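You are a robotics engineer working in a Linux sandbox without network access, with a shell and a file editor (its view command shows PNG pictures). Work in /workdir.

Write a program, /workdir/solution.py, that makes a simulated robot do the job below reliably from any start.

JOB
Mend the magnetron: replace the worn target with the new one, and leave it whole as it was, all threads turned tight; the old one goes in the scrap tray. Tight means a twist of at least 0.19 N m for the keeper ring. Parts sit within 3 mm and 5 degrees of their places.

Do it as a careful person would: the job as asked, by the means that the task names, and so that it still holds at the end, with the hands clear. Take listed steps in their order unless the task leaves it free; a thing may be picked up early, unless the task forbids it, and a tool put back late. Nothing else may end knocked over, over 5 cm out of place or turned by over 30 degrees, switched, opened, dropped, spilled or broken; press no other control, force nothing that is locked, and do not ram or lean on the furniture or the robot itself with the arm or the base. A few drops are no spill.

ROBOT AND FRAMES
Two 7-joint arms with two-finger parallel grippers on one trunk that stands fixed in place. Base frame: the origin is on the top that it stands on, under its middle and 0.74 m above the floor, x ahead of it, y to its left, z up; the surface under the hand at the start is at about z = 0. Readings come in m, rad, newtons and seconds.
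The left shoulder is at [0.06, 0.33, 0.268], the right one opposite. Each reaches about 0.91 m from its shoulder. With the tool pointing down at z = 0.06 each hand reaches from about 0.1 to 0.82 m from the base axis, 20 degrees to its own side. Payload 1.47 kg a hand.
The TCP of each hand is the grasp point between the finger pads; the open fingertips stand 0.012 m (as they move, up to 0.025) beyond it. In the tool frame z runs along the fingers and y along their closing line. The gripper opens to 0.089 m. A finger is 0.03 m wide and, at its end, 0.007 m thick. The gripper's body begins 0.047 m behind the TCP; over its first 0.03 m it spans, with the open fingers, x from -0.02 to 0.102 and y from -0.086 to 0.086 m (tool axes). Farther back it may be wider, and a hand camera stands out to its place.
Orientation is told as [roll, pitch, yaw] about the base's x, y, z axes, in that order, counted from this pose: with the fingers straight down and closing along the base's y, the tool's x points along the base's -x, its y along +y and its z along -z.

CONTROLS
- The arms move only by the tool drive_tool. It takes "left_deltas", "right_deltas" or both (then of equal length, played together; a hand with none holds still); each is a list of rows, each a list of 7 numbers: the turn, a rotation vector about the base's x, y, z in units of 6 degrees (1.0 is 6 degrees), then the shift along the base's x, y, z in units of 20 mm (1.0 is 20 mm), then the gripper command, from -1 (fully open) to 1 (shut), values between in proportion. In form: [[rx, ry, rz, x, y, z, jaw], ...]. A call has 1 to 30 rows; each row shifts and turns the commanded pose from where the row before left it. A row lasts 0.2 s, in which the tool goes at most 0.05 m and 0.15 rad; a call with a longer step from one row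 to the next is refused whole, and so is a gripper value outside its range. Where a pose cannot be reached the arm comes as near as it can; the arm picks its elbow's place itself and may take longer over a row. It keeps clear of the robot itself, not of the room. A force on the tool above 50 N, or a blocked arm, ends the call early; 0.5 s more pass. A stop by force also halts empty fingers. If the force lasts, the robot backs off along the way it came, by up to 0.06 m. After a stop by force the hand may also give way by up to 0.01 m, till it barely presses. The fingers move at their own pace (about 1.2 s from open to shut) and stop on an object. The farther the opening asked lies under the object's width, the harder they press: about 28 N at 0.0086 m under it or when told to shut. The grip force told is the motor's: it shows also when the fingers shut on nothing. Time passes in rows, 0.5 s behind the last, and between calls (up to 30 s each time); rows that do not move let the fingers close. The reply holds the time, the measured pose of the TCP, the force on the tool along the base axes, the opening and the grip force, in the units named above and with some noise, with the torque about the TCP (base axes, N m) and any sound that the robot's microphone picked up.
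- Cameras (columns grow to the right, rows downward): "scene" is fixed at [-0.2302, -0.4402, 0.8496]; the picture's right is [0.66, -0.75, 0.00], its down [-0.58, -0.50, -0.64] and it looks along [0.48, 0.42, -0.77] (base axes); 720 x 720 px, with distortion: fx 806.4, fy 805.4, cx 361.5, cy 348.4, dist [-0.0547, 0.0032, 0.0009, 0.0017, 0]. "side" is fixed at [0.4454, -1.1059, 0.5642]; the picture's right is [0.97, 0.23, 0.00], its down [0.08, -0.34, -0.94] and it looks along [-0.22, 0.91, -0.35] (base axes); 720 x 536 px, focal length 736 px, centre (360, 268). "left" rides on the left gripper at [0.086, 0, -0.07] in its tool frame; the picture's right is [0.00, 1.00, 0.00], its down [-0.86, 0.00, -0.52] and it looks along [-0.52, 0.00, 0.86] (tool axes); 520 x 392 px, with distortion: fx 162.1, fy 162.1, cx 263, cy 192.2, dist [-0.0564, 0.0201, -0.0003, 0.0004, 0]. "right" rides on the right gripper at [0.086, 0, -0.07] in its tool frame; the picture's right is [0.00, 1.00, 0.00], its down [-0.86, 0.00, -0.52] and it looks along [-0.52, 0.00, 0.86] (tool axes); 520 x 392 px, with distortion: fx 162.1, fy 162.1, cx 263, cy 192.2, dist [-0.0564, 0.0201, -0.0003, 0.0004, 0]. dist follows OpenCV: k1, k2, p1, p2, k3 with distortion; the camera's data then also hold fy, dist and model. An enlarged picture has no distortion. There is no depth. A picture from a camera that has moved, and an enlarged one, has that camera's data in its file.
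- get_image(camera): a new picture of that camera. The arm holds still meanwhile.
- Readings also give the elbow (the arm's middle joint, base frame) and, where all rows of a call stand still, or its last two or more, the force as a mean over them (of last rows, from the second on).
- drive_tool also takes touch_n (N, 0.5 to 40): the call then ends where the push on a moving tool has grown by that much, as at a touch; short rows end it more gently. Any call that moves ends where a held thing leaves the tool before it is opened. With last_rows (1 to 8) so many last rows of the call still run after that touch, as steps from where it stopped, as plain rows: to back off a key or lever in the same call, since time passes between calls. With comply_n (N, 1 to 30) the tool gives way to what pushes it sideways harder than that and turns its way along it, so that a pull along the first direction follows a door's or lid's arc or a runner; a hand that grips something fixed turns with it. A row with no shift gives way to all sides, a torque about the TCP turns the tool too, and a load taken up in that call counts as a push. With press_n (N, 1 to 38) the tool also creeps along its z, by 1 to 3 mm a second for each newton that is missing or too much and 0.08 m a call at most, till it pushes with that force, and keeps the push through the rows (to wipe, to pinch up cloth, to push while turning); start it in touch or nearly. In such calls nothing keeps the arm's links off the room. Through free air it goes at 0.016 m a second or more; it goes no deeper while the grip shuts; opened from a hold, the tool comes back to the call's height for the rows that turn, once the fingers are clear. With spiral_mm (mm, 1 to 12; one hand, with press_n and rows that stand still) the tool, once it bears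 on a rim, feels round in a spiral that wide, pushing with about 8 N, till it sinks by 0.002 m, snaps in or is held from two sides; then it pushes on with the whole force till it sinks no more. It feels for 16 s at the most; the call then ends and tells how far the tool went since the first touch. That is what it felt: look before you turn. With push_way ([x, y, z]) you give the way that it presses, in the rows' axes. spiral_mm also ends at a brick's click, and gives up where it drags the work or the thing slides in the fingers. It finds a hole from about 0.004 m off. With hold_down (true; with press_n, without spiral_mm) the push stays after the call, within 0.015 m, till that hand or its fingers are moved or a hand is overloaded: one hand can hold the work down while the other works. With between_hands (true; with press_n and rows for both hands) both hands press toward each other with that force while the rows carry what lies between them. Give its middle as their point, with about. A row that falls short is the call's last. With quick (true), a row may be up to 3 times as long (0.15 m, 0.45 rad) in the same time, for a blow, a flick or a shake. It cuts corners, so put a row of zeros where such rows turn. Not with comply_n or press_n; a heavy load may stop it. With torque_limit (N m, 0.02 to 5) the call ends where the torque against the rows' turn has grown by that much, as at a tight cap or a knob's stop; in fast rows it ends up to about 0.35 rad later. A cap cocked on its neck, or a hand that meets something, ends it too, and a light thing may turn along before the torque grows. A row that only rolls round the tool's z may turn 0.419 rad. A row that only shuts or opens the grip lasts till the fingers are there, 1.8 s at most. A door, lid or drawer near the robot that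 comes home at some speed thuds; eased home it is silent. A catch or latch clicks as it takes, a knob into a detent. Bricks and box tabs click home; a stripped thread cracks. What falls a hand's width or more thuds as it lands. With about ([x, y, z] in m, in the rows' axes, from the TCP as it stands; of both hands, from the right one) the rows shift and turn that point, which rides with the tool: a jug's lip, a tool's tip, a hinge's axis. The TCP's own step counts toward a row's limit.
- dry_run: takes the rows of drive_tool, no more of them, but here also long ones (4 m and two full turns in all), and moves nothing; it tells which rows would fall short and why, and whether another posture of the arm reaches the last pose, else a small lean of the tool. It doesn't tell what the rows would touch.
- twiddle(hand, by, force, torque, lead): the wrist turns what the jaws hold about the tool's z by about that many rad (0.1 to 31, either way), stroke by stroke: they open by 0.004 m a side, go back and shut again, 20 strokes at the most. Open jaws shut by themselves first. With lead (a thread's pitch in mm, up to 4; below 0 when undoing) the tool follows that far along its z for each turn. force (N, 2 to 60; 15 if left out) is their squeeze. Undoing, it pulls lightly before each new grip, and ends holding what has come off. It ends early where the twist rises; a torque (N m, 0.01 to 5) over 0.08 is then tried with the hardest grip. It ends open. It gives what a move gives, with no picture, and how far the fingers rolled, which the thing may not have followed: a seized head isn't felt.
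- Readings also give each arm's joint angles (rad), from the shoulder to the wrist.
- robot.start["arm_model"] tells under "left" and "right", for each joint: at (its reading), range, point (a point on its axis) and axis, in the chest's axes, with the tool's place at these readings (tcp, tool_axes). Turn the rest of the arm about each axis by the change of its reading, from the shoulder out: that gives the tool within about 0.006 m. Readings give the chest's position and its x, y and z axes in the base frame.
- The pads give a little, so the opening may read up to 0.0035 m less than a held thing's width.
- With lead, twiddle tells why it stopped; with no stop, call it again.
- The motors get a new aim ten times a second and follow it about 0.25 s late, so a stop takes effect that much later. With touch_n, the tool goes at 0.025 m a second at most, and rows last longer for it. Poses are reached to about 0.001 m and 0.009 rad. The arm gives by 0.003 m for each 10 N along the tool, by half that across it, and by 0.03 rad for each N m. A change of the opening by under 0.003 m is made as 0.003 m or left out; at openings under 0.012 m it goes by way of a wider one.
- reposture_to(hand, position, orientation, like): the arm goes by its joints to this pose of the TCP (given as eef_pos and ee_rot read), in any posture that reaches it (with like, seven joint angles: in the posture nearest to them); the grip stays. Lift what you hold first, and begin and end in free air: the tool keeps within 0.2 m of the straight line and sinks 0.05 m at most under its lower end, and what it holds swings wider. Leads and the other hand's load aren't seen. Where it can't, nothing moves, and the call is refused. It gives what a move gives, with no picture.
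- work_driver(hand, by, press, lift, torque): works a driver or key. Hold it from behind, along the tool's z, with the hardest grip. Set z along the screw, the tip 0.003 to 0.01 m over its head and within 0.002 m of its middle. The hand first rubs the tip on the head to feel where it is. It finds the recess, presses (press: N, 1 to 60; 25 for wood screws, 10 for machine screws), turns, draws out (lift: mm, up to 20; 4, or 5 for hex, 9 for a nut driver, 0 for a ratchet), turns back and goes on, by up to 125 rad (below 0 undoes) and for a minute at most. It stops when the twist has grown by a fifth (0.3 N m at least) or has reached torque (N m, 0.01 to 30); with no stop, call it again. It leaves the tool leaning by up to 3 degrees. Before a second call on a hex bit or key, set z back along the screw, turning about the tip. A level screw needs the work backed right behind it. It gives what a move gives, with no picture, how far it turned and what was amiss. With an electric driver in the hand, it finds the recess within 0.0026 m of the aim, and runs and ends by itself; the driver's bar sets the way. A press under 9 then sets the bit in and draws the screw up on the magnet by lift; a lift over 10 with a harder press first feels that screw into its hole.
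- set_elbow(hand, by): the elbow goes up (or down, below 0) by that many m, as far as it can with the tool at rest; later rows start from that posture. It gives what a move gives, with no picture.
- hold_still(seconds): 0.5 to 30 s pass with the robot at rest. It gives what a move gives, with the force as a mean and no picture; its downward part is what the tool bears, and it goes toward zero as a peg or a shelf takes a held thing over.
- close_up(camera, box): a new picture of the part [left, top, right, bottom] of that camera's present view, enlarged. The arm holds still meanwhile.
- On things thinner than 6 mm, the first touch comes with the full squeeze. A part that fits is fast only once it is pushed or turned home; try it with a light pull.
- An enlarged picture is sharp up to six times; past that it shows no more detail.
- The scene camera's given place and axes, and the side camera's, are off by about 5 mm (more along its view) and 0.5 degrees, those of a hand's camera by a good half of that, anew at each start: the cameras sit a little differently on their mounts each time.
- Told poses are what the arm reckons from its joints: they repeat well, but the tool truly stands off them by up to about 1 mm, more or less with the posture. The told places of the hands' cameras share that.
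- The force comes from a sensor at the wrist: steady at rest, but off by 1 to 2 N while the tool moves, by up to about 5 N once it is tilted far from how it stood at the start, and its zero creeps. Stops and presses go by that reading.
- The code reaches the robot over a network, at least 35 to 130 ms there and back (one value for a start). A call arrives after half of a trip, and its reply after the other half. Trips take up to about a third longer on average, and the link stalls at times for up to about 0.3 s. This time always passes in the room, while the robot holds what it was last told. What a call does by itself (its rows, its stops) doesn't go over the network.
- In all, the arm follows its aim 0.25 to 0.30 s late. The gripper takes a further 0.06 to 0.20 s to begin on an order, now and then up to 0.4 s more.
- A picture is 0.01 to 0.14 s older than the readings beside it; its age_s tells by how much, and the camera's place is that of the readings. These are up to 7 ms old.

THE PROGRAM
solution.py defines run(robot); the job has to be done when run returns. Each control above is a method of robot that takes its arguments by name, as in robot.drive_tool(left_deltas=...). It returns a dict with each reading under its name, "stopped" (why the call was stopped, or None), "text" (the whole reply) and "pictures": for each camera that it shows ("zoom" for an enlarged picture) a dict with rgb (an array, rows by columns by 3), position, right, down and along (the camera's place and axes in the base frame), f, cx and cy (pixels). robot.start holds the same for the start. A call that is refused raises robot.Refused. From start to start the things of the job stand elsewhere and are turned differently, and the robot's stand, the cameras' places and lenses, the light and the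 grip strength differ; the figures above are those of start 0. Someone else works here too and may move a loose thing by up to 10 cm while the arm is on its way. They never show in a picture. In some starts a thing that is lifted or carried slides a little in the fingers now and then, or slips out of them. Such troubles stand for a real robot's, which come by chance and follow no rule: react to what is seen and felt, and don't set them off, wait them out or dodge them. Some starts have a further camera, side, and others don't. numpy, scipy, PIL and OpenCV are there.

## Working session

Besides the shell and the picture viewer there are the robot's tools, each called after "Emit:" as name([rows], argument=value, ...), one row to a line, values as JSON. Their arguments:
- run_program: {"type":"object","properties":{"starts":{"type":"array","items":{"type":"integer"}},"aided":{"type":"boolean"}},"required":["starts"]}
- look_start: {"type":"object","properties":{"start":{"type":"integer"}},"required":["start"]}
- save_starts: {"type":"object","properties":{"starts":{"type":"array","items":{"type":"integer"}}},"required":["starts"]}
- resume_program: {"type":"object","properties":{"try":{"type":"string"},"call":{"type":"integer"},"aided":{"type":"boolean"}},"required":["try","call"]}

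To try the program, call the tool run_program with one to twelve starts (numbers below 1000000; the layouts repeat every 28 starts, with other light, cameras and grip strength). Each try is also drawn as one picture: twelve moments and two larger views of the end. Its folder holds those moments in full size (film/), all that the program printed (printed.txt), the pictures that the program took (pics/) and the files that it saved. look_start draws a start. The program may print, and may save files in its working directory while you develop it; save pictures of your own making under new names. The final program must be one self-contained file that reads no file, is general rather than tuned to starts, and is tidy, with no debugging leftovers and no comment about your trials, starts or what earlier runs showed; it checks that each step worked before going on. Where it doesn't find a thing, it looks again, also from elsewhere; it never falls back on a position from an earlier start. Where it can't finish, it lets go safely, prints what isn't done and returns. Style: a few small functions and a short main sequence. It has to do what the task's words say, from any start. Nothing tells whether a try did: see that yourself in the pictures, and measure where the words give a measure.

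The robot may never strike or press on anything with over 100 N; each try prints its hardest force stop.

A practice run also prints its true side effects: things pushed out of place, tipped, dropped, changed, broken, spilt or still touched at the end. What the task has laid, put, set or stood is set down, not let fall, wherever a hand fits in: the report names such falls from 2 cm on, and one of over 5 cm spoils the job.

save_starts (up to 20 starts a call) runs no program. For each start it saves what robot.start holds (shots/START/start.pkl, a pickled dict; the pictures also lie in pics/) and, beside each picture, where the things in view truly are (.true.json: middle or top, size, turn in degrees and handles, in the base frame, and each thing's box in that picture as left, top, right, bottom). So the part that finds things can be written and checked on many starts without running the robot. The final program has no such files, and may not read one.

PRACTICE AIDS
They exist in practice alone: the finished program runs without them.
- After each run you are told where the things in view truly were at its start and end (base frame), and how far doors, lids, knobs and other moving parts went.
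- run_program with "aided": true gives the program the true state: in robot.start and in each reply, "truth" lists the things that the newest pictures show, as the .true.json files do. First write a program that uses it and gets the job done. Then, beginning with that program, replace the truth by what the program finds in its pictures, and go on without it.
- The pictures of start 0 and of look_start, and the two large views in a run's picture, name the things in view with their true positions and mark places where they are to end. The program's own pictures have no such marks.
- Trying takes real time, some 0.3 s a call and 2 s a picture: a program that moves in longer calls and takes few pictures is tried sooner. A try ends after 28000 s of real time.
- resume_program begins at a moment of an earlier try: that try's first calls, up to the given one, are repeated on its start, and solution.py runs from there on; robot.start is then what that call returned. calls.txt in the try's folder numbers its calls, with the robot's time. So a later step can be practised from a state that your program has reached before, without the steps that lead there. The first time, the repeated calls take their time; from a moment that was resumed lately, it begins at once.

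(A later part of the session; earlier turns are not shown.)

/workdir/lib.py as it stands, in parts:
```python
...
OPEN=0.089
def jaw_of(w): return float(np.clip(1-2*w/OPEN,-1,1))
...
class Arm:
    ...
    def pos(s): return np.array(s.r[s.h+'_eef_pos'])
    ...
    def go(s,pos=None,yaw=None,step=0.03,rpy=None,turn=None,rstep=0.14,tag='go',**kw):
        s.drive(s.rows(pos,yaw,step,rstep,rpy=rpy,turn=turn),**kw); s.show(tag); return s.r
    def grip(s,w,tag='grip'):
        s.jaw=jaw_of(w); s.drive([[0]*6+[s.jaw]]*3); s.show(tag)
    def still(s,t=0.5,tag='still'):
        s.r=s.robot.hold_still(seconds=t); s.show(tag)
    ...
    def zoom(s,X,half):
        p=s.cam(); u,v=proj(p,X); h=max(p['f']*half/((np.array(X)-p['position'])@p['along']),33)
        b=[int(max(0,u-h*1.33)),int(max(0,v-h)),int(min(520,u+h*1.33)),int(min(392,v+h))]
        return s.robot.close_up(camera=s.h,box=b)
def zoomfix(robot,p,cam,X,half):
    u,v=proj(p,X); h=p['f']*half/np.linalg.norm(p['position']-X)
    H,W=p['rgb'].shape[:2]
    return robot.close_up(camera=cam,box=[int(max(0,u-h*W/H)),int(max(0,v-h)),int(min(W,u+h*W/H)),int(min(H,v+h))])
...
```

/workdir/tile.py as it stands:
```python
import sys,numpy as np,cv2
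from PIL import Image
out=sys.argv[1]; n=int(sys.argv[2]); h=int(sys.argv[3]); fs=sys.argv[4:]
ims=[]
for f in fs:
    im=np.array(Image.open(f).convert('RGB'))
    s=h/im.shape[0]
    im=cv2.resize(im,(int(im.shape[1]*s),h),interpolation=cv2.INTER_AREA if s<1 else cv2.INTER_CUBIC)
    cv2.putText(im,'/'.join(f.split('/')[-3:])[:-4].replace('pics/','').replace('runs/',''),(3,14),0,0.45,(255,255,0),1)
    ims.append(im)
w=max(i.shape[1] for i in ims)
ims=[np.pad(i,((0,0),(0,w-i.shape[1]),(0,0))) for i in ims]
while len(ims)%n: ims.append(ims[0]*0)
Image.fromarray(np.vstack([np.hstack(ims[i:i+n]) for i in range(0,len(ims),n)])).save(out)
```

```bash
cd /workdir; R=runs/004_start0; head -c 7000 $R/printed.txt | cut -c1-420; ls $R/pics; python tile.py my/a.png 3 490 $R/pics/0{03,05,06,07,09,10,13,14}_*.png
```

```text
[{'name': 'new target', 'centre': [0.067, -0.162, 0.029], 'size': [0.038, 0.038, 0.006], 'yaw': -67.0, 'tilt': 0, 'foot_top_z': [0.026, 0.032]}, {'name': 'chimney', 'centre': [0.21, -0.02, 0.087], 'size': [0.052, 0.052, 0.024], 'yaw': -90.0, 'tilt': 0, 'foot_top_z': [0.075, 0.099]}, {'name': 'ground shield', 'centre': [0.21, -0.02, 0.057], 'size': [0.059, 0.059, 0.05], 'yaw': -90.0, 'tilt': 0, 'foot_top_z': [0.032, 0
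[go] t=2.2 left p=[0.3, 0.3497, 0.3394] rot=[-0.003, 0.002, 0.005] F=[-0.2, 0.0, -0.1] T=[-0.01, -0.01, 0.0] w=0.0887 g=0.0 q=[0.819, -0.998, -0.487, 2.351, -0.407, 1.717, -2.662] stop=None
[go] t=4.7 right p=[0.2097, -0.0198, 0.2501] rot=[0.0, 0.0, 0.002] F=[0.0, 0.1, 0.1] T=[-0.02, 0.01, 0.01] w=0.0887 g=0.1 q=[1.243, -0.443, -0.105, 2.402, -0.049, 1.182, -1.979] stop=None
dict_keys(['stopped', 'text', 'taken', 'truth', 'pictures'])
taken
[go] t=6.2 right p=[0.2103, -0.0499, 0.1603] rot=[0.002, 0.0, 0.002] F=[-0.1, 0.0, 0.1] T=[-0.01, 0.0, 0.0] w=0.0887 g=0.1 q=[1.211, -0.442, -0.133, 2.667, -0.07, 0.913, -2.007] stop=None
dict_keys(['stopped', 'text', '3.23 times; it has an f, cx and cy of its own', 'truth', 'pictures']) 3.23 times; it has an f, cx and cy of its own {'zoom': {'position': array([ 0.1233, -0.0507,  0.2307]), 'right': array([-2.2e-03,  1.0e+00,  3.0e-04]), 'down': array([0.8565, 0.0018, 0.5163]), 'along': array([ 0.5163,  0.0014, -0.8565]), 'f': 523.0, 'cx': 261.7, 'cy': 194.6, 'age_s': 0.026, 'rgb': (392, 520, 3)}}
[go] t=9.4 right p=[0.2104, -0.0894, 0.1601] rot=[-0.002, 0.0, 1.567] F=[-0.4, 0.0, 0.1] T=[0.0, -0.06, 0.0] w=0.0887 g=0.1 q=[2.004, -0.942, -0.916, 2.712, -0.75, 1.234, -3.061] stop=None
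[go] t=12.6 right p=[0.2099, -0.0904, 0.1603] rot=[-0.002, -0.002, 0.0] F=[-0.1, -0.1, -0.1] T=[0.0, -0.01, 0.01] w=0.0887 g=0.0 q=[1.724, -0.74, -0.689, 2.744, -0.511, 1.073, -1.702] stop=None
[go] t=15.6 right p=[0.2096, -0.0905, 0.1602] rot=[0.003, -0.002, -1.572] F=[-0.2, 0.3, -0.2] T=[-0.04, -0.02, 0.0] w=0.0887 g=0.1 q=[1.395, -0.625, -0.377, 2.765, -0.267, 0.986, -0.335] stop=None
right [0.067, -0.162, 0.1] 0 dict_keys(['stopped', 'text', 'every row is in reach', 'truth', 'pictures']) every row is in reach
left [0.067, -0.162, 0.1] 0 dict_keys(['stopped', 'text', 'every row is in reach', 'truth', 'pictures']) every row is in reach
right [0.067, -0.162, 0.1] 0.8 dict_keys(['stopped', 'text', 'every row is in reach', 'truth', 'pictures']) every row is in reach
left [0.067, -0.162, 0.1] 0.8 dict_keys(['stopped', 'text', 'every row is in reach', 'truth', 'pictures']) every row is in reach
right [0.067, -0.162, 0.1] 1.57 dict_keys(['stopped', 'text', 'right hand would fall short', 'truth', 'pictures']) right hand would fall short: row 8 (row 8: the arm would meet the robot's body; short by 0.014 m and 0.262 rad; no clear posture reaches the last pose from here; it does with the tool turned by [-0.192, -0.192, 0.0] rad about the base axes)
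left [0.067, -0.162, 0.1] 1.57 dict_keys(['stopped', 'text', 'left hand would fall short', 'truth', 'pictures']) left hand would fall short: row 7 (row 7: the arm would meet the other arm; short by 0.011 m and 0.035 rad; no clear posture reaches the last pose from here; it does with the tool turned by [-0.192, -0.192, 0.0] rad about the base axes)
right [0.067, -0.162, 0.1] -0.8 dict_keys(['stopped', 'text', 'every row is in reach', 'truth', 'pictures']) every row is in reach
left [0.067, -0.162, 0.1] -0.8 dict_keys(['stopped', 'text', 'every row is in reach', 'truth', 'pictures']) every row is in reach
right [0.067, -0.162, 0.1] -1.57 dict_keys(['stopped', 'text', 'every row is in reach', 'truth', 'pictures']) every row is in reach
left [0.067, -0.162, 0.1] -1.57 dict_keys(['stopped', 'text', 'left hand would fall short', 'truth', 'pictures']) left hand would fall short: row 7 (row 7: the arm would meet the other arm; short by 0.02 m and 0.052 rad; another posture of the arm reaches the last pose)
right [0.067, -0.162, 0.035] 0 dict_keys(['stopped', 'text', 'right hand would fall short', 'truth', 'pictures']) right hand would fall short: row 4 (row 4: joint 2, 4 at its end (1 is at the shoulder); short by 0.008 m and 0.052 rad; another posture of the arm reaches the last pose)
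left [0.067, -0.162, 0.035] 0 dict_keys(['stopped', 'text', 'every row is in reach', 'truth', 'pictures']) every row is in reach
right [0.067, -0.162, 0.035] 0.8 dict_keys(['stopped', 'text', 'right hand would fall short', 'truth', 'pictures']) right hand would fall short: row 6 (row 6: joint 4 at its end (1 is at the shoulder); short by 0.007 m and 0.07 rad; another posture of the arm reaches the last pose)
left [0.067, -0.162, 0.035] 0.8 dict_keys(['stopped', 'text', 'every row is in reach', 'truth', 'pictures']) every row is in reach
right [0.067, -0.162, 0.035] 1.57 dict_keys(['stopped', 'text', 'right hand would fall short', 'truth', 'pictures']) right hand would fall short: row 7, 8 (row 7: joint 4, 7 at its end (1 is at the shoulder); short by 0.008 m and 0.122 rad; no clear posture reaches the last pose from here; it does with the tool turned by [-0.262, 0.0, 0.0] rad about the base axes)
left [0.067, -0.162, 0.035] 1.57 dict_keys(['stopped', 'text', 'left hand would fall short', 'truth', 'pictures']) left hand would fall short: row 7 (row 7: the arm would meet the robot's body; short by 0.007 m and 0.017 rad; no clear posture reaches the last pose from here; it does with the tool turned by [-0.192, -0.192, 0.0] rad about the base axes)
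right [0.067, -0.162, 0.035] -0.8 dict_keys(['stopped', 'text', 'every row is in reach', 'truth', 'pictures']) every row is in reach
left [0.067, -0.162, 0.035] -0.8 dict_keys(['stopped', 'text', 'every row is in reach', 'truth', 'pictures']) every row is in reach
right [0.067, -0.162, 0.035] -1.57 dict_keys(['stopped', 'text', 'right hand would fall short', 'truth', 'pictures']) right hand would fall short: row 3 (row 3: joint 2, 4 at its end (1 is at the shoulder); short by 0.009 m and 0.0 rad; another posture of the arm reaches the last pose)
left [0.067, -0.162, 0.035] -1.57 dict_keys(['stopped', 'text', 'left hand would fall short', 'truth', 'pictures']) left hand would fall short: row 7 (row 7: the arm would mee
000_left.json
000_left.png
000_right.json
000_right.png
000_scene.json
000_scene.png
000_side.json
000_side.png
003_right.json
003_right.png
006_right.json
006_right.png
007_zoom.json
007_zoom.png
008_zoom.json
008_zoom.png
010_right.json
010_right.png
011_zoom.json
011_zoom.png
015_right.json
015_right.png
016_zoom.json
016_zoom.pngTraceback (most recent call last):
  File "/workdir/tile.py", line 6, in <module>
    im=np.array(Image.open(f).convert('RGB'))
                ~~~~~~~~~~^^^
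    fp = builtins.open(filename, "rb")
FileNotFoundError: [Errno 2] No such file or directory: 'runs/004_start0/pics/005_*.png'
```

View /workdir/my/a.png

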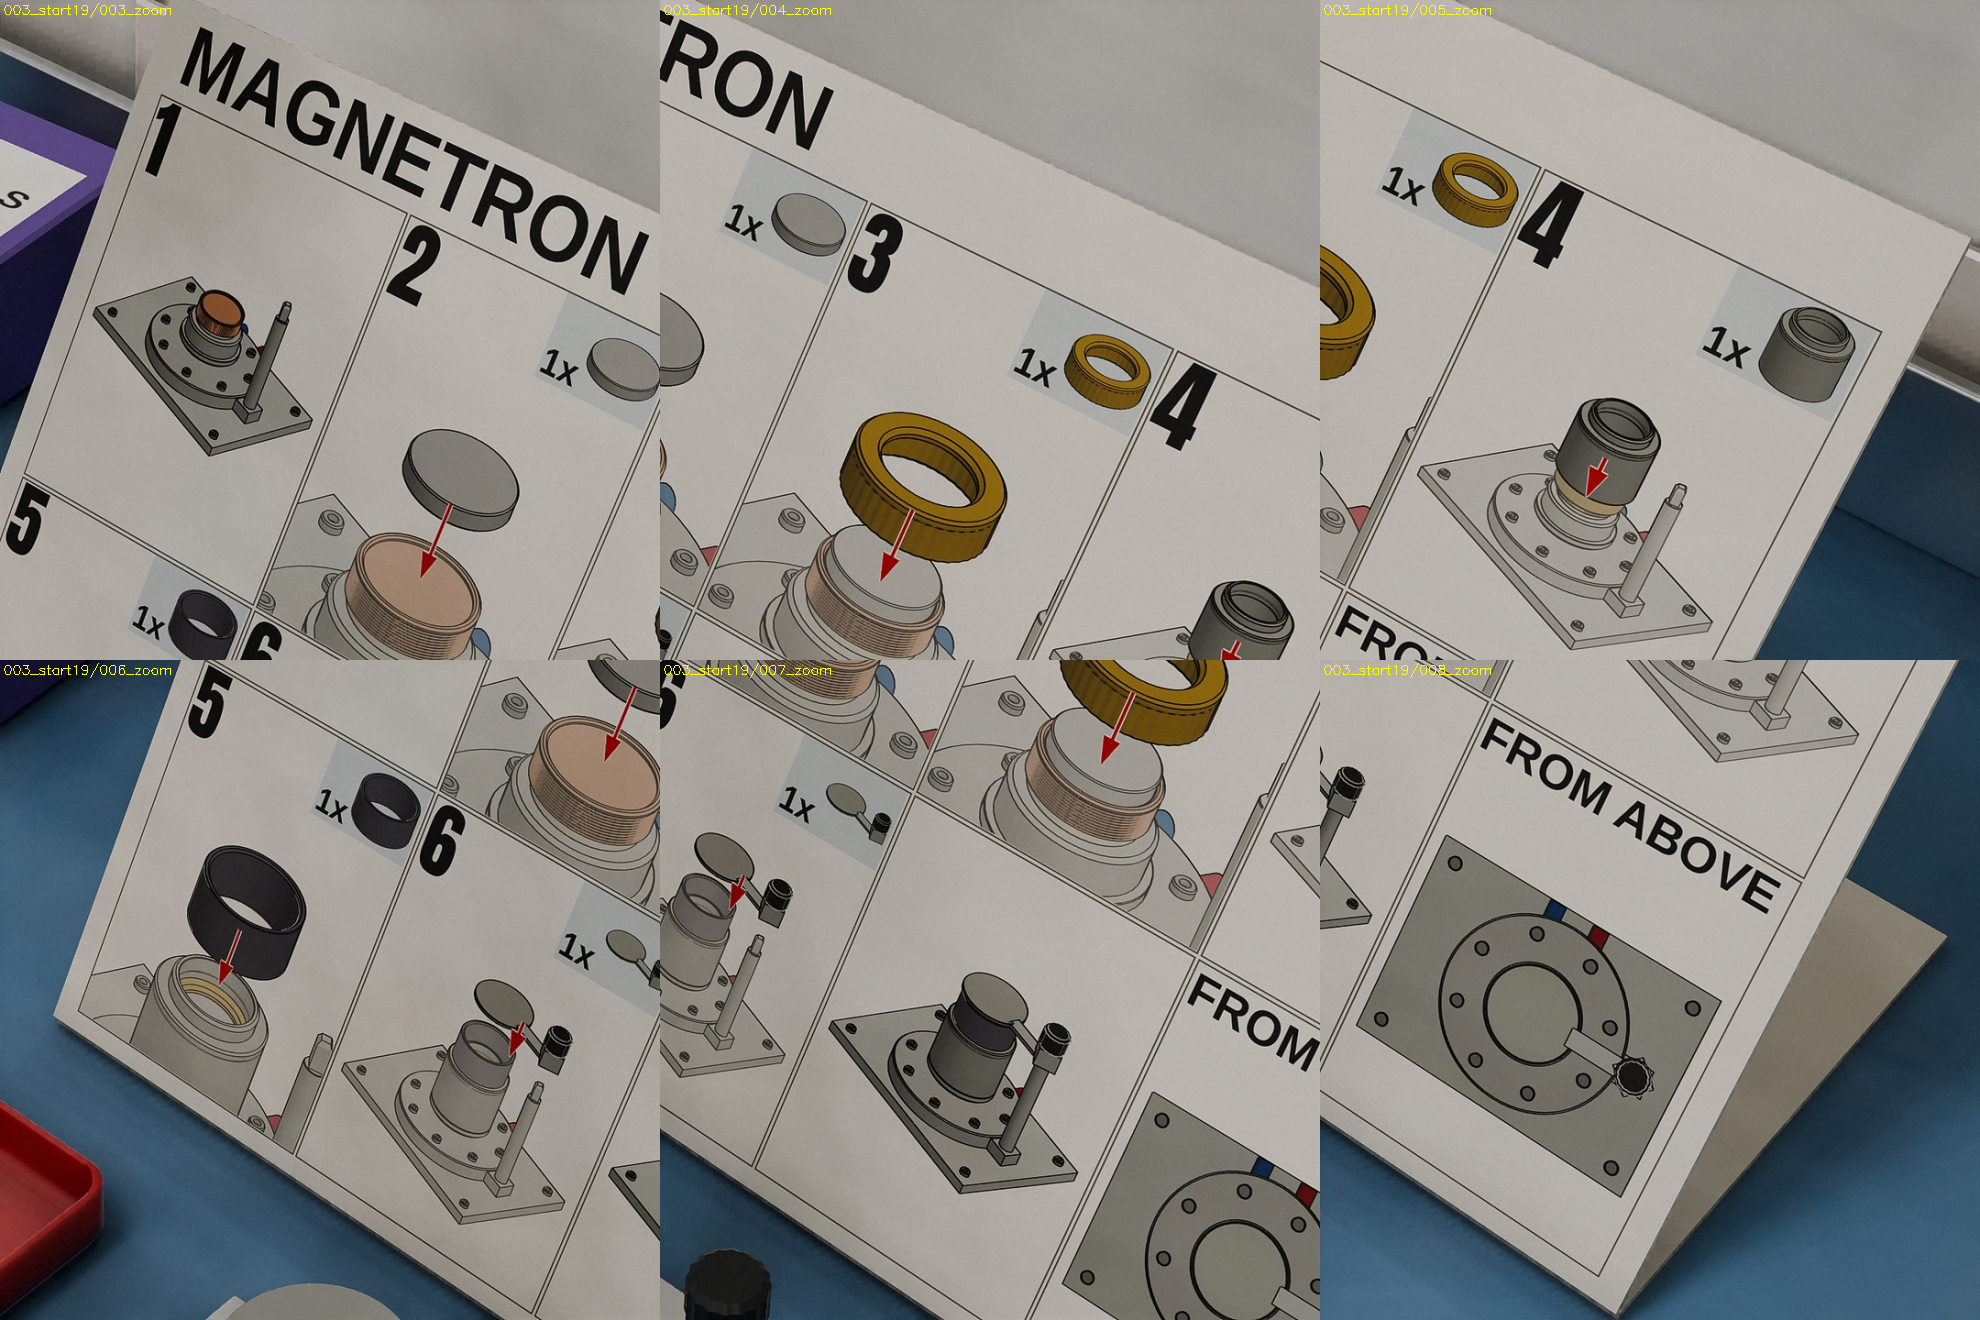

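```bash
cd /workdir; R=runs/004_start0; python tile.py my/c.png 4 392 $R/pics/0{03,06,07,08,10,11,15,16}_*.png
```

```text
(no output)
```

View /workdir/my/c.png

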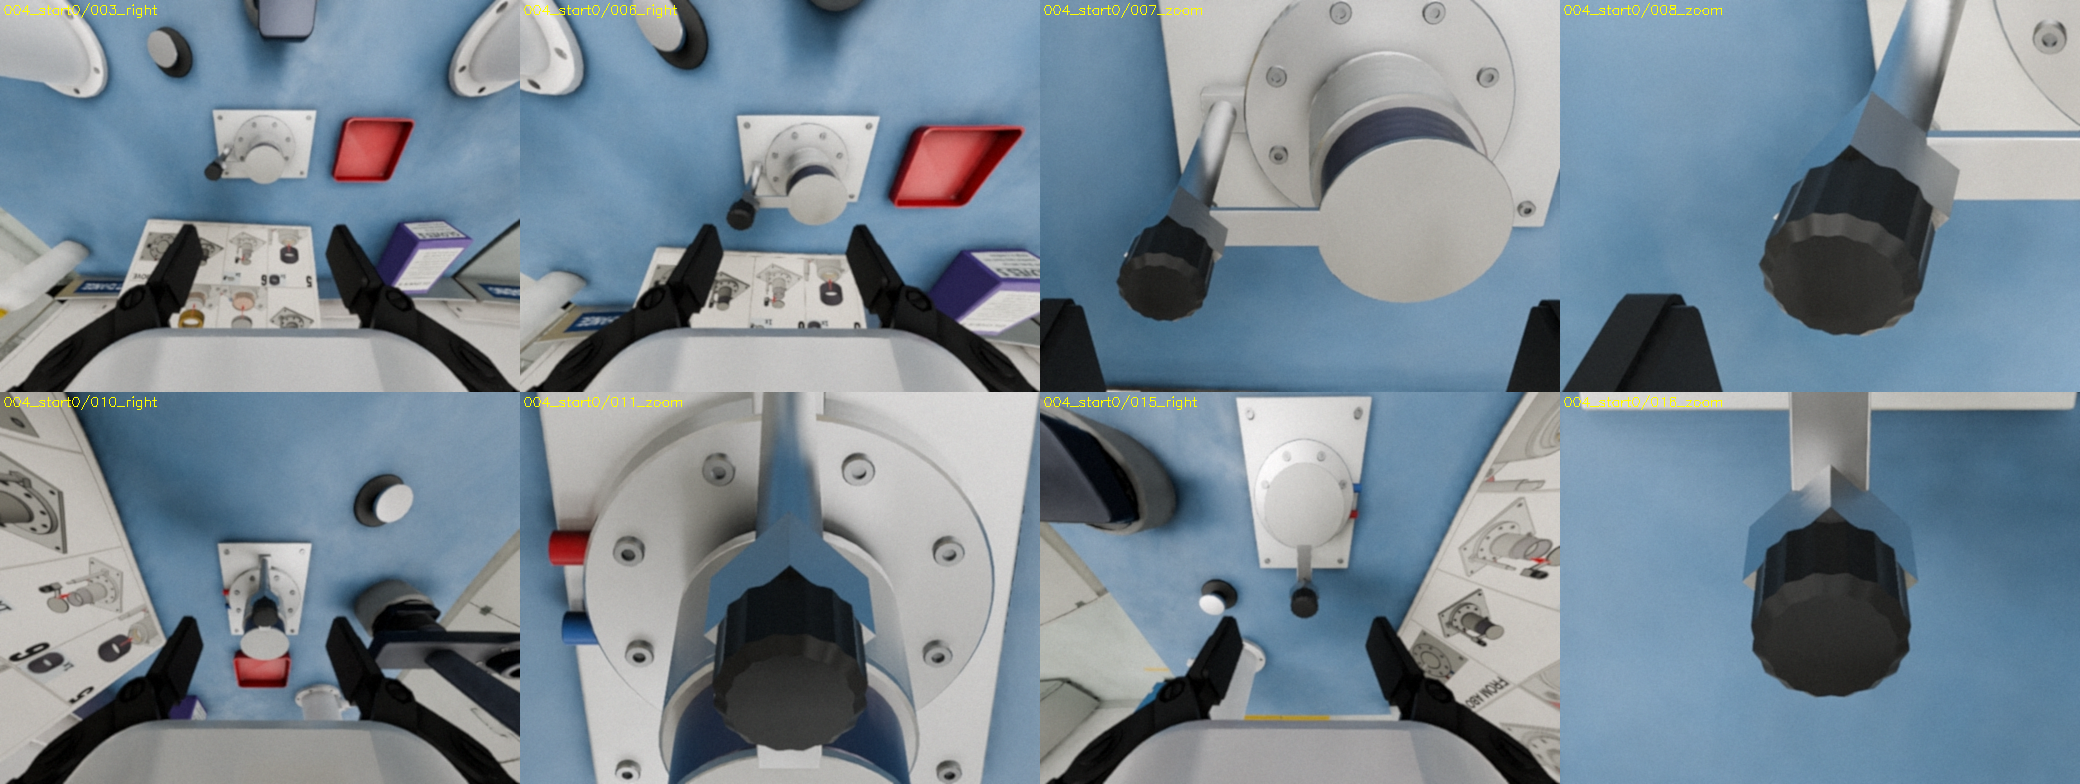

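```bash
cd /workdir; cat >> lib.py <<'E'
def tip(w):
    return 0.012+0.055*np.cos(np.arcsin((0.035465-(OPEN-w)/2)/0.055))-0.04204
def tr(r,*names):
    for t in r.get('truth') or []:
        if not names or t['name'] in names:
            if t['name'] in('leaflet','glove box','head scrap','wash bottle','scrap tray') and not names: continue
            print('     T',t['name'],t.get('centre'),t.get('size'),t.get('yaw'),t.get('tilt'),t.get('foot_top_z'))
E
cat > exp.py <<'E'
def run(robot):
    C=np.array([0.21,-0.02,0])
    L=Arm(robot,'left'); L.go([0.3,0.35,0.34],0)
    A=Arm(robot,'right')
    side=robot.start['pictures']['side']
    def look(X,half=0.06):
        r=zoomfix(robot,side,'side',np.array(X),half); tr(r)
    def take(xy,w,ztip,lift):
        A.jaw=jaw_of(w+0.02)
        z=ztip+tip(w)
        A.go([xy[0],xy[1],z+0.05],0)
        A.go([xy[0],xy[1],z],0,touch_n=5,tag='down')
        A.grip(0); A.still()
        look([xy[0],xy[1],ztip])
        A.go(A.pos+[0,0,0.004],None,step=0.001,tag='pull',touch_n=38); A.still()
        A.go(A.pos+[0,0,lift],None,step=0.004,tag='lift',touch_n=38); A.still()
        look([xy[0],xy[1],ztip+0.01])
        A.zoom(A.pos+[0,0,-0.03],0.05)
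        return z
    def put(xy,z,w):
        A.go([xy[0],xy[1],A.pos[2]],0)
        A.go([xy[0],xy[1],z+0.008],0)
        A.go([xy[0],xy[1],z-0.004],0,step=0.002,touch_n=3,tag='touch'); A.still()
        A.grip(w+0.02)
        A.go([xy[0],xy[1],0.19],0)
        tr(robot.get_image(camera='right'))
    z=take(C[:2]+[0,-0.07],0.019,0.118,0.025)
    put([0.31,-0.24],z-0.101,0.019)
    z=take(C[:2],0.052,0.084,0.03)
    A.go(A.pos+[0,0,0.04])
    put([0.22,-0.18],z-0.075,0.052)
    z=take(C[:2],0.059,0.055,0.05)
    A.go(A.pos+[0,0,0.06])
    put([0.23,-0.28],z-0.032,0.059)
    A.jaw=-1
    A.go(C+[0,0,0.19],0)
    A.go(C+[0,0,0.12],0)
    A.zoom(C+[0,0,0.055],0.04)
    look(C+[0,0,0.05],0.045)
E
cat lib.py exp.py > solution.py
```

```text
(no output)
```

Emit:
run_program(starts=[0], aided=true)

```text
start 0: the program ran to its end; ended at 82 s after 61 calls; force stops 0; side effects: none; picture: runs/005_start0/film.png
truly, at the start (base frame, m): new target middle [0.067, -0.162, 0.029], turned -67.0 degrees; chimney middle [0.21, -0.02, 0.087], turned -90.0 degrees; ground shield middle [0.21, -0.02, 0.057], turned -90.0 degrees; shutter middle [0.21, -0.045, 0.116], turned -90.0 degrees; head scrap top [0.215, 0.18, 0.004], turned -90.0 degrees; leaflet middle [0.502, -0.114, 0.133], turned -93.0 degrees; scrap tray middle [0.215, 0.18, 0.013], turned -90.0 degrees; glove box middle [0.515, 0.4, 0.035], turned -86.0 degrees; target stand middle [0.067, -0.162, 0.013], turned -67.0 degrees
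truly, at the end (base frame, m): new target middle [0.067, -0.162, 0.029], turned -67.0 degrees; chimney middle [0.22, -0.18, 0.012], turned -90.0 degrees; keeper ring middle [0.21, -0.02, 0.062], turned -90.0 degrees; ground shield middle [0.23, -0.28, 0.025], turned -90.0 degrees; shutter middle [0.309, -0.199, 0.015], turned -90.0 degrees; worn target middle [0.21, -0.02, 0.063], turned -90.0 degrees; head scrap top [0.215, 0.18, 0.004], turned -90.0 degrees; target stand middle [0.067, -0.162, 0.013], turned -67.0 degrees; scrap tray middle [0.215, 0.18, 0.013], turned -90.0 degrees; leaflet middle [0.502, -0.114, 0.133], turned -93.0 degrees; glove box middle [0.515, 0.4, 0.035], turned -86.0 degrees
 now lies on the row's line, as far along as the tool got
      stopped in row 4 (right hand): the force on the tool changed by as much as was asked; the commanded pose now lies on the row's line, as far along as the tool got
[still] t=74.6 right p=[0.2311, -0.2802, 0.0501] rot=[0.004, 0.0, -0.004] F=[-0.1, 0.2, -2.5] T=[-0.03, -0.02, 0.01] w=0.0592 g=27.5 q=[0.99, -1.34, -1.23, 3.157, -1.232, 1.332, -2.133] stop=None
[grip] t=76.2 right p=[0.2311, -0.2802, 0.0501] rot=[0.004, 0.0, -0.004] F=[-0.1, 0.3, -0.2] T=[-0.05, -0.01, 0.01] w=0.0788 g=0.0 q=[0.99, -1.339, -1.23, 3.157, -1.232, 1.332, -2.133] stop=None
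[go] t=77.6 right p=[0.2299, -0.2803, 0.157] rot=[-0.002, -0.002, -0.001] F=[-0.3, -0.1, 0.1] T=[0.0, -0.06, 0.01] w=0.0788 g=0.0 q=[1.14, -1.506, -0.733, 2.974, -0.735, 1.63, -2.112] stop=None
      right hand out of reach, approached as far as the arm can: row 4 (row 4: the arm would meet the robot's body; short by 0.005 m and 0.0 rad)
     T new target [0.067, -0.162, 0.029] [0.038, 0.038, 0.006] -67.0 0 [0.026, 0.032]
     T chimney [0.22, -0.18, 0.012] [0.052, 0.052, 0.024] -90.0 0 [0.0, 0.024]
     T keeper ring [0.21, -0.02, 0.062] [0.051, 0.051, 0.015] -90.0 0 [0.055, 0.07]
     T ground shield [0.23, -0.28, 0.025] [0.059, 0.059, 0.05] -90.0 0 [0.0, 0.05]
     T shutter [0.309, -0.199, 0.015] [0.107, 0.056, 0.03] -90.0 0 [0.0, 0.03]
     T worn target [0.21, -0.02, 0.063] [0.038, 0.038, 0.006] -90.0 0 [0.06, 0.066]
     T target stand [0.067, -0.162, 0.013] [0.06, 0.06, 0.026] -67.0 0 [0.0, 0.026]
[go] t=80.2 right p=[0.2107, -0.0197, 0.1909] rot=[-0.002, 0.0, -0.001] F=[0.0, 0.2, 0.0] T=[-0.02, -0.01, 0.01] w=0.0887 g=0.0 q=[1.922, -0.52, -0.742, 2.512, -0.394, 1.065, -1.689] stop=None
[go] t=81.4 right p=[0.2099, -0.0205, 0.1193] rot=[-0.002, 0.0, -0.001] F=[0.1, 0.0, 0.0] T=[-0.01, 0.01, 0.0] w=0.0887 g=0.0 q=[1.972, -0.374, -0.867, 2.628, -0.398, 0.805, -1.716] stop=None
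     T new target [0.067, -0.162, 0.029] [0.038, 0.038, 0.006] -67.0 0 [0.026, 0.032]
     T chimney [0.22, -0.18, 0.012] [0.052, 0.052, 0.024] -90.0 0 [0.0, 0.024]
     T keeper ring [0.21, -0.02, 0.062] [0.051, 0.051, 0.015] -90.0 0 [0.055, 0.07]
     T ground shield [0.23, -0.28, 0.025] [0.059, 0.059, 0.05] -90.0 0 [0.0, 0.05]
     T shutter [0.309, -0.199, 0.015] [0.107, 0.056, 0.03] -90.0 0 [0.0, 0.03]
     T worn target [0.21, -0.02, 0.063] [0.038, 0.038, 0.006] -90.0 0 [0.06, 0.066]
     T target stand [0.067, -0.162, 0.013] [0.06, 0.06, 0.026] -67.0 0 [0.0, 0.026]
```

```bash
cd /workdir; R=runs/005_start0; grep -v "T new\|T target stand" $R/printed.txt | sed 's/ q=\[[^]]*\]//' | cut -c1-200 | head -90; ls $R/pics/*zoom.png; python tile.py my/c.png 4 360 $R/pics/*zoom.png
```

```text
[go] t=2.2 left p=[0.3, 0.3497, 0.3394] rot=[-0.003, 0.002, 0.005] F=[-0.2, 0.0, -0.1] T=[-0.01, -0.01, 0.0] w=0.0887 g=0.0 stop=None
[go] t=4.6 right p=[0.2095, -0.0903, 0.1929] rot=[-0.004, 0.002, 0.002] F=[-0.3, 0.0, 0.2] T=[-0.01, -0.04, 0.01] w=0.0389 g=0.1 stop=None
[down] t=7.2 right p=[0.2103, -0.0904, 0.1428] rot=[0.004, -0.003, 0.001] F=[-0.1, 0.2, 0.0] T=[-0.02, -0.02, 0.01] w=0.0389 g=0.1 stop=None
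[grip] t=9.0 right p=[0.2103, -0.0863, 0.1434] rot=[0.017, -0.006, 0.005] F=[-1.8, 11.2, -0.1] T=[0.27, 0.0, 0.02] w=0.022 g=27.9 stop=None
      heard: pop
[still] t=10.0 right p=[0.2103, -0.0863, 0.1434] rot=[0.019, -0.005, 0.003] F=[-1.8, 11.1, -0.1] T=[0.3, 0.01, 0.02] w=0.022 g=27.4 stop=None
     T chimney [0.21, -0.02, 0.087] [0.052, 0.052, 0.024] -90.0 0 [0.075, 0.099]
     T ground shield [0.21, -0.02, 0.057] [0.059, 0.059, 0.05] -90.0 0 [0.032, 0.082]
     T shutter [0.21, -0.046, 0.117] [0.107, 0.056, 0.03] -90.0 1 [0.101, 0.133]
[pull] t=11.7 right p=[0.2104, -0.0864, 0.146] rot=[0.018, -0.004, 0.003] F=[-1.9, 12.0, -6.3] T=[0.3, 0.02, 0.02] w=0.022 g=27.9 stop=None
[still] t=12.8 right p=[0.2104, -0.0864, 0.1461] rot=[0.018, -0.004, 0.003] F=[-2.1, 11.7, -6.4] T=[0.34, -0.02, 0.02] w=0.022 g=27.6 stop=None
[lift] t=14.8 right p=[0.2107, -0.0902, 0.1719] rot=[0.004, -0.004, 0.002] F=[-0.3, 0.1, -0.9] T=[-0.04, -0.04, 0.01] w=0.0223 g=27.6 stop=None
[still] t=15.8 right p=[0.2107, -0.0903, 0.1716] rot=[0.002, -0.004, 0.002] F=[-0.2, -0.1, -0.9] T=[-0.01, -0.02, 0.0] w=0.0223 g=28.1 stop=None
     T chimney [0.21, -0.02, 0.087] [0.052, 0.052, 0.024] -90.0 0 [0.075, 0.099]
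     T ground shield [0.21, -0.02, 0.057] [0.059, 0.059, 0.05] -90.0 0 [0.032, 0.082]
     T shutter [0.21, -0.05, 0.146] [0.107, 0.056, 0.03] -90.0 5 [0.127, 0.166]
[go] t=18.6 right p=[0.3101, -0.2395, 0.1719] rot=[0.005, 0.0, -0.005] F=[-0.2, 0.1, -0.6] T=[-0.04, -0.01, 0.0] w=0.0223 g=28.6 stop=None
[go] t=20.2 right p=[0.3093, -0.2393, 0.05] rot=[-0.003, 0.0, 0.002] F=[-0.4, 0.0, -0.8] T=[-0.03, -0.06, 0.0] w=0.0223 g=28.3 stop=None
[touch] t=21.7 right p=[0.3093, -0.2391, 0.0444] rot=[-0.003, 0.0, 0.002] F=[-0.2, 0.1, -0.9] T=[-0.04, -0.04, 0.01] w=0.0223 g=28.2 stop=stopped in row 5 (right hand): the force on the tool changed b
      stopped in row 5 (right hand): the force on the tool changed by as much as was asked; the commanded pose now lies on the row's line, as far along as the tool got
[still] t=22.8 right p=[0.3094, -0.2391, 0.0445] rot=[-0.003, -0.002, 0.002] F=[-0.3, 0.2, -0.8] T=[-0.05, -0.04, 0.0] w=0.0223 g=28.0 stop=None
[grip] t=25.1 right p=[0.3097, -0.2406, 0.0443] rot=[-0.003, -0.002, 0.002] F=[0.0, 0.2, 0.1] T=[-0.04, 0.0, 0.01] w=0.0392 g=0.0 stop=None
[go] t=26.7 right p=[0.3097, -0.2406, 0.1907] rot=[0.002, 0.002, 0.0] F=[-0.1, 0.1, 0.2] T=[-0.02, -0.01, 0.0] w=0.0392 g=0.1 stop=None
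     T chimney [0.21, -0.02, 0.087] [0.052, 0.052, 0.024] -90.0 0 [0.075, 0.099]
     T keeper ring [0.21, -0.02, 0.062] [0.051, 0.051, 0.015] -90.0 0 [0.055, 0.07]
     T ground shield [0.21, -0.02, 0.057] [0.059, 0.059, 0.05] -90.0 0 [0.032, 0.082]
     T shutter [0.309, -0.199, 0.015] [0.107, 0.056, 0.03] -90.0 0 [0.0, 0.03]
     T worn target [0.21, -0.02, 0.063] [0.038, 0.038, 0.006] -90.0 0 [0.06, 0.066]
[go] t=29.3 right p=[0.21, -0.0197, 0.156] rot=[0.0, 0.004, 0.001] F=[-0.3, -0.1, 0.2] T=[0.01, -0.04, 0.01] w=0.072 g=0.0 stop=None
[down] t=32.0 right p=[0.2101, -0.0202, 0.106] rot=[-0.002, -0.003, 0.0] F=[-0.1, 0.1, 0.1] T=[-0.02, -0.01, 0.01] w=0.072 g=0.0 stop=None
[grip] t=33.8 right p=[0.2102, -0.0199, 0.1064] rot=[0.0, -0.002, 0.0] F=[-0.1, 0.2, 0.7] T=[-0.05, -0.02, 0.03] w=0.052 g=27.7 stop=None
[still] t=34.9 right p=[0.2102, -0.0199, 0.1064] rot=[0.0, -0.002, 0.0] F=[0.1, 0.1, 0.2] T=[-0.02, 0.01, 0.02] w=0.052 g=27.4 stop=None
     T chimney [0.21, -0.021, 0.087] [0.052, 0.052, 0.024] -90.0 0 [0.075, 0.099]
     T keeper ring [0.21, -0.02, 0.062] [0.051, 0.051, 0.015] -90.0 0 [0.055, 0.07]
     T ground shield [0.21, -0.02, 0.057] [0.059, 0.059, 0.05] -90.0 0 [0.032, 0.082]
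     T shutter [0.309, -0.199, 0.015] [0.107, 0.056, 0.03] -90.0 0 [0.0, 0.03]
[pull] t=36.6 right p=[0.2104, -0.0199, 0.1099] rot=[0.0, -0.002, 0.0] F=[-0.2, 0.2, -0.8] T=[-0.02, -0.03, 0.01] w=0.052 g=27.4 stop=None
[still] t=37.6 right p=[0.2104, -0.02, 0.1099] rot=[0.0, -0.002, 0.0] F=[-0.1, 0.2, -0.9] T=[-0.02, -0.02, 0.01] w=0.052 g=27.7 stop=None
[lift] t=39.8 right p=[0.2105, -0.02, 0.1414] rot=[0.0, -0.002, 0.0] F=[0.0, 0.2, -0.9] T=[-0.03, 0.0, 0.0] w=0.052 g=27.5 stop=None
[still] t=40.9 right p=[0.2105, -0.0201, 0.141] rot=[-0.002, -0.002, 0.0] F=[0.0, 0.3, -1.0] T=[-0.05, 0.01, 0.01] w=0.052 g=26.7 stop=None
     T chimney [0.21, -0.021, 0.122] [0.052, 0.052, 0.024] -90.0 0 [0.11, 0.134]
     T keeper ring [0.21, -0.02, 0.062] [0.051, 0.051, 0.015] -90.0 0 [0.055, 0.07]
     T ground shield [0.21, -0.02, 0.057] [0.059, 0.059, 0.05] -90.0 0 [0.032, 0.082]
     T shutter [0.309, -0.199, 0.015] [0.107, 0.056, 0.03] -90.0 0 [0.0, 0.03]
     T worn target [0.21, -0.02, 0.063] [0.038, 0.038, 0.006] -90.0 0 [0.06, 0.066]
[go] t=42.1 right p=[0.2105, -0.0207, 0.1812] rot=[0.0, -0.002, 0.0] F=[-0.2, 0.2, -0.5] T=[-0.02, -0.02, 0.01] w=0.052 g=27.3 stop=None
[go] t=44.0 right p=[0.2196, -0.1795, 0.1798] rot=[-0.002, -0.002, 0.0] F=[0.0, 0.2, -0.9] T=[-0.02, 0.0, 0.02] w=0.052 g=26.9 stop=None
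[go] t=45.6 right p=[0.2198, -0.1795, 0.0406] rot=[0.0, -0.002, 0.0] F=[0.1, 0.0, -1.0] T=[-0.01, 0.01, 0.01] w=0.052 g=26.9 stop=None
[touch] t=47.5 right p=[0.2205, -0.1798, 0.0316] rot=[0.0, -0.002, 0.0] F=[0.1, 0.5, -0.2] T=[-0.06, 0.0, 0.02] w=0.052 g=27.3 stop=stopped in row 7 (right hand): the force on the tool changed by as m
      stopped in row 7 (right hand): the force on the tool changed by as much as was asked; the commanded pose now lies on the row's line, as far along as the tool got
[still] t=48.6 right p=[0.2205, -0.1798, 0.0316] rot=[-0.002, -0.002, 0.0] F=[-0.2, 0.1, 0.6] T=[-0.01, 0.0, 0.02] w=0.052 g=27.6 stop=None
[grip] t=50.2 right p=[0.2206, -0.1799, 0.0316] rot=[0.005, 0.003, 0.0] F=[-0.1, 0.2, 0.1] T=[-0.03, -0.01, 0.01] w=0.0724 g=0.0 stop=None
[go] t=52.0 right p=[0.2191, -0.1804, 0.1893] rot=[-0.002, -0.002, 0.0] F=[-0.1, 0.0, -0.2] T=[0.0, 0.0, 0.01] w=0.072 g=0.0 stop=None
     T chimney [0.22, -0.18, 0.012] [0.052, 0.052, 0.024] -90.0 0 [0.0, 0.024]
     T keeper ring [0.21, -0.02, 0.062] [0.051, 0.051, 0.015] -90.0 0 [0.055, 0.07]
     T ground shield [0.21, -0.02, 0.057] [0.059, 0.059, 0.05] -90.0 0 [0.032, 0.082]
     T shutter [0.309, -0.199, 0.015] [0.107, 0.056, 0.03] -90.0 0 [0.0, 0.03]
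     T worn target [0.21, -0.02, 0.063] [0.038, 0.038, 0.006] -90.0 0 [0.06, 0.066]
[go] t=53.8 right p=[0.2103, -0.0195, 0.1269] rot=[-0.003, 0.0, 0.002] F=[0.2, 0.0, 0.4] T=[0.02, 0.02, 0.01] w=0.0792 g=0.0 stop=None
[down] t=56.6 right p=[0.2107, -0.0197, 0.0816] rot=[-0.004, 0.0, -0.007] F=[0.0, 0.4, 0.4] T=[-0.07, -0.02, 0.02] w=0.0792 g=0.2 stop=stopped in row 2 (right hand): the force on the tool changed by a
      stopped in row 2 (right hand): the force on the tool changed by as much as was asked; the commanded pose now lies on the row's line, as far along as the tool got
[grip] t=58.4 right p=[0.2108, -0.0193, 0.0818] rot=[0.004, 0.002, -0.005] F=[0.0, 4.5, 0.2] T=[-0.06, 0.03, -0.04] w=0.0592 g=28.0 stop=None
[still] t=59.5 right p=[0.2108, -0.0193, 0.0818] rot=[0.004, 0.002, -0.005] F=[0.1, 4.5, 0.0] T=[-0.09, 0.02, -0.04] w=0.0592 g=28.3 stop=None
     T chimney [0.22, -0.18, 0.012] [0.052, 0.052, 0.024] -90.0 0 [0.0, 0.024]
     T keeper ring [0.21, -0.02, 0.062] [0.051, 0.051, 0.015] -90.0 0 [0.055, 0.07]
     T ground shield [0.21, -0.02, 0.057] [0.059, 0.059, 0.05] -90.0 0 [0.032, 0.082]
     T shutter [0.309, -0.199, 0.015] [0.107, 0.056, 0.03] -90.0 0 [0.0, 0.03]
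     T worn target [0.21, -0.02, 0.063] [0.038, 0.038, 0.006] -90.0 0 [0.06, 0.066]
[pull] t=61.2 right p=[0.2108, -0.0197, 0.0843] rot=[0.005, 0.002, -0.005] F=[0.3, 2.5, -3.7] T=[0.07, -0.08, 0.01] w=0.0592 g=27.0 stop=None
      heard: pop
[still] t=62.2 right p=[0.2108, -0.0197, 0.0844] rot=[0.005, 0.002, -0.005] F=[0.5, 2.7, -3.9] T=[0.04, -0.05, 0.01] w=0.0592 g=27.6 stop=None
[lift] t=65.4 right p=[0.211, -0.0208, 0.1351] rot=[0.004, 0.002, -0.005] F=[-0.1, 0.0, -2.4] T=[-0.01, -0.02, 0.01] w=0.0592 g=27.9 stop=None
[still] t=66.5 right p=[0.2108, -0.0205, 0.1351] rot=[0.004, 0.002, -0.005] F=[0.1, 0.1, -2.4] T=[-0.01, 0.03, 0.0] w=0.0592 g=28.2 stop=None
     T chimney [0.22, -0.18, 0.012] [0.052, 0.052, 0.024] -90.0 0 [0.0, 0.024]
     T keeper ring [0.21, -0.02, 0.062] [0.051, 0.051, 0.015] -90.0 0 [0.055, 0.07]
     T ground shield [0.21, -0.021, 0.11] [0.059, 0.059, 0.05] -90.0 0 [0.085, 0.136]
     T shutter [0.309, -0.199, 0.015] [0.107, 0.056, 0.03] -90.0 0 [0.0, 0.03]
     T worn target [0.21, -0.02, 0.063] [0.038, 0.038, 0.006] -90.0 0 [0.06, 0.066]
[go] t=67.7 right p=[0.2101, -0.0214, 0.1948] rot=[0.002, 0.002, -0.005] F=[0.0, 0.3, -2.2] T=[-0.04, -0.01, 0.0] w=0.0592 g=27.2 stop=None
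[go] t=70.2 right p=[0.2296, -0.2786, 0.1942] rot=[-0.002, 0.002, 0.005] F=[0.4, 0.2, -1.9] T=[-0.02, 0.05, 0.0] w=0.0592 g=27.7 stop=None
[go] t=72.3 right p=[0.2307, -0.2803, 0.053] rot=[0.002, 0.0, -0.004] F=[-0.1, 0.4, -2.2] T=[-0.05, -0.02, 0.01] w=0.0592 g=27.5 stop=None
[touch] t=73.6 right p=[0.2311, -0.2803, 0.05] rot=[0.004, 0.0, -0.004] F=[-0.1, 0.4, -2.3] T=[-0.07, -0.01, 0.01] w=0.0592 g=27.8 stop=stopped in row 4 (right hand): the force on the tool changed by 
      stopped in row 4 (right hand): the force on the tool changed by as much as was asked; the commanded pose now lies on the row's line, as far along as the tool got
[still] t=74.6 right p=[0.2311, -0.2802, 0.0501] rot=[0.004, 0.0, -0.004] F=[-0.1, 0.2, -2.5] T=[-0.03, -0.02, 0.01] w=0.0592 g=27.5 stop=None
[grip] t=76.2 right p=[0.2311, -0.2802, 0.0501] rot=[0.004, 0.0, -0.004] F=[-0.1, 0.3, -0.2] T=[-0.05, -0.01, 0.01] w=0.0788 g=0.0 stop=None
[go] t=77.6 right p=[0.2299, -0.2803, 0.157] rot=[-0.002, -0.002, -0.001] F=[-0.3, -0.1, 0.1] T=[0.0, -0.06, 0.01] w=0.0788 g=0.0 stop=None
      right hand out of reach, approached as far as the arm can: row 4 (row 4: the arm would meet the robot's body; short by 0.005 m and 0.0 rad)
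     T chimney [0.22, -0.18, 0.012] [0.052, 0.052, 0.024] -90.0 0 [0.0, 0.024]
     T keeper ring [0.21, -0.02, 0.062] [0.051, 0.051, 0.015] -90.0 0 [0.055, 0.07]
     T ground shield [0.23, -0.28, 0.025] [0.059, 0.059, 0.05] -90.0 0 [0.0, 0.05]
runs/005_start0/pics/007_zoom.png
runs/005_start0/pics/013_zoom.png
runs/005_start0/pics/014_zoom.png
runs/005_start0/pics/029_zoom.png
runs/005_start0/pics/035_zoom.png
runs/005_start0/pics/036_zoom.png
runs/005_start0/pics/052_zoom.png
runs/005_start0/pics/058_zoom.png
runs/005_start0/pics/059_zoom.png
runs/005_start0/pics/073_zoom.png
runs/005_start0/pics/074_zoom.png
```

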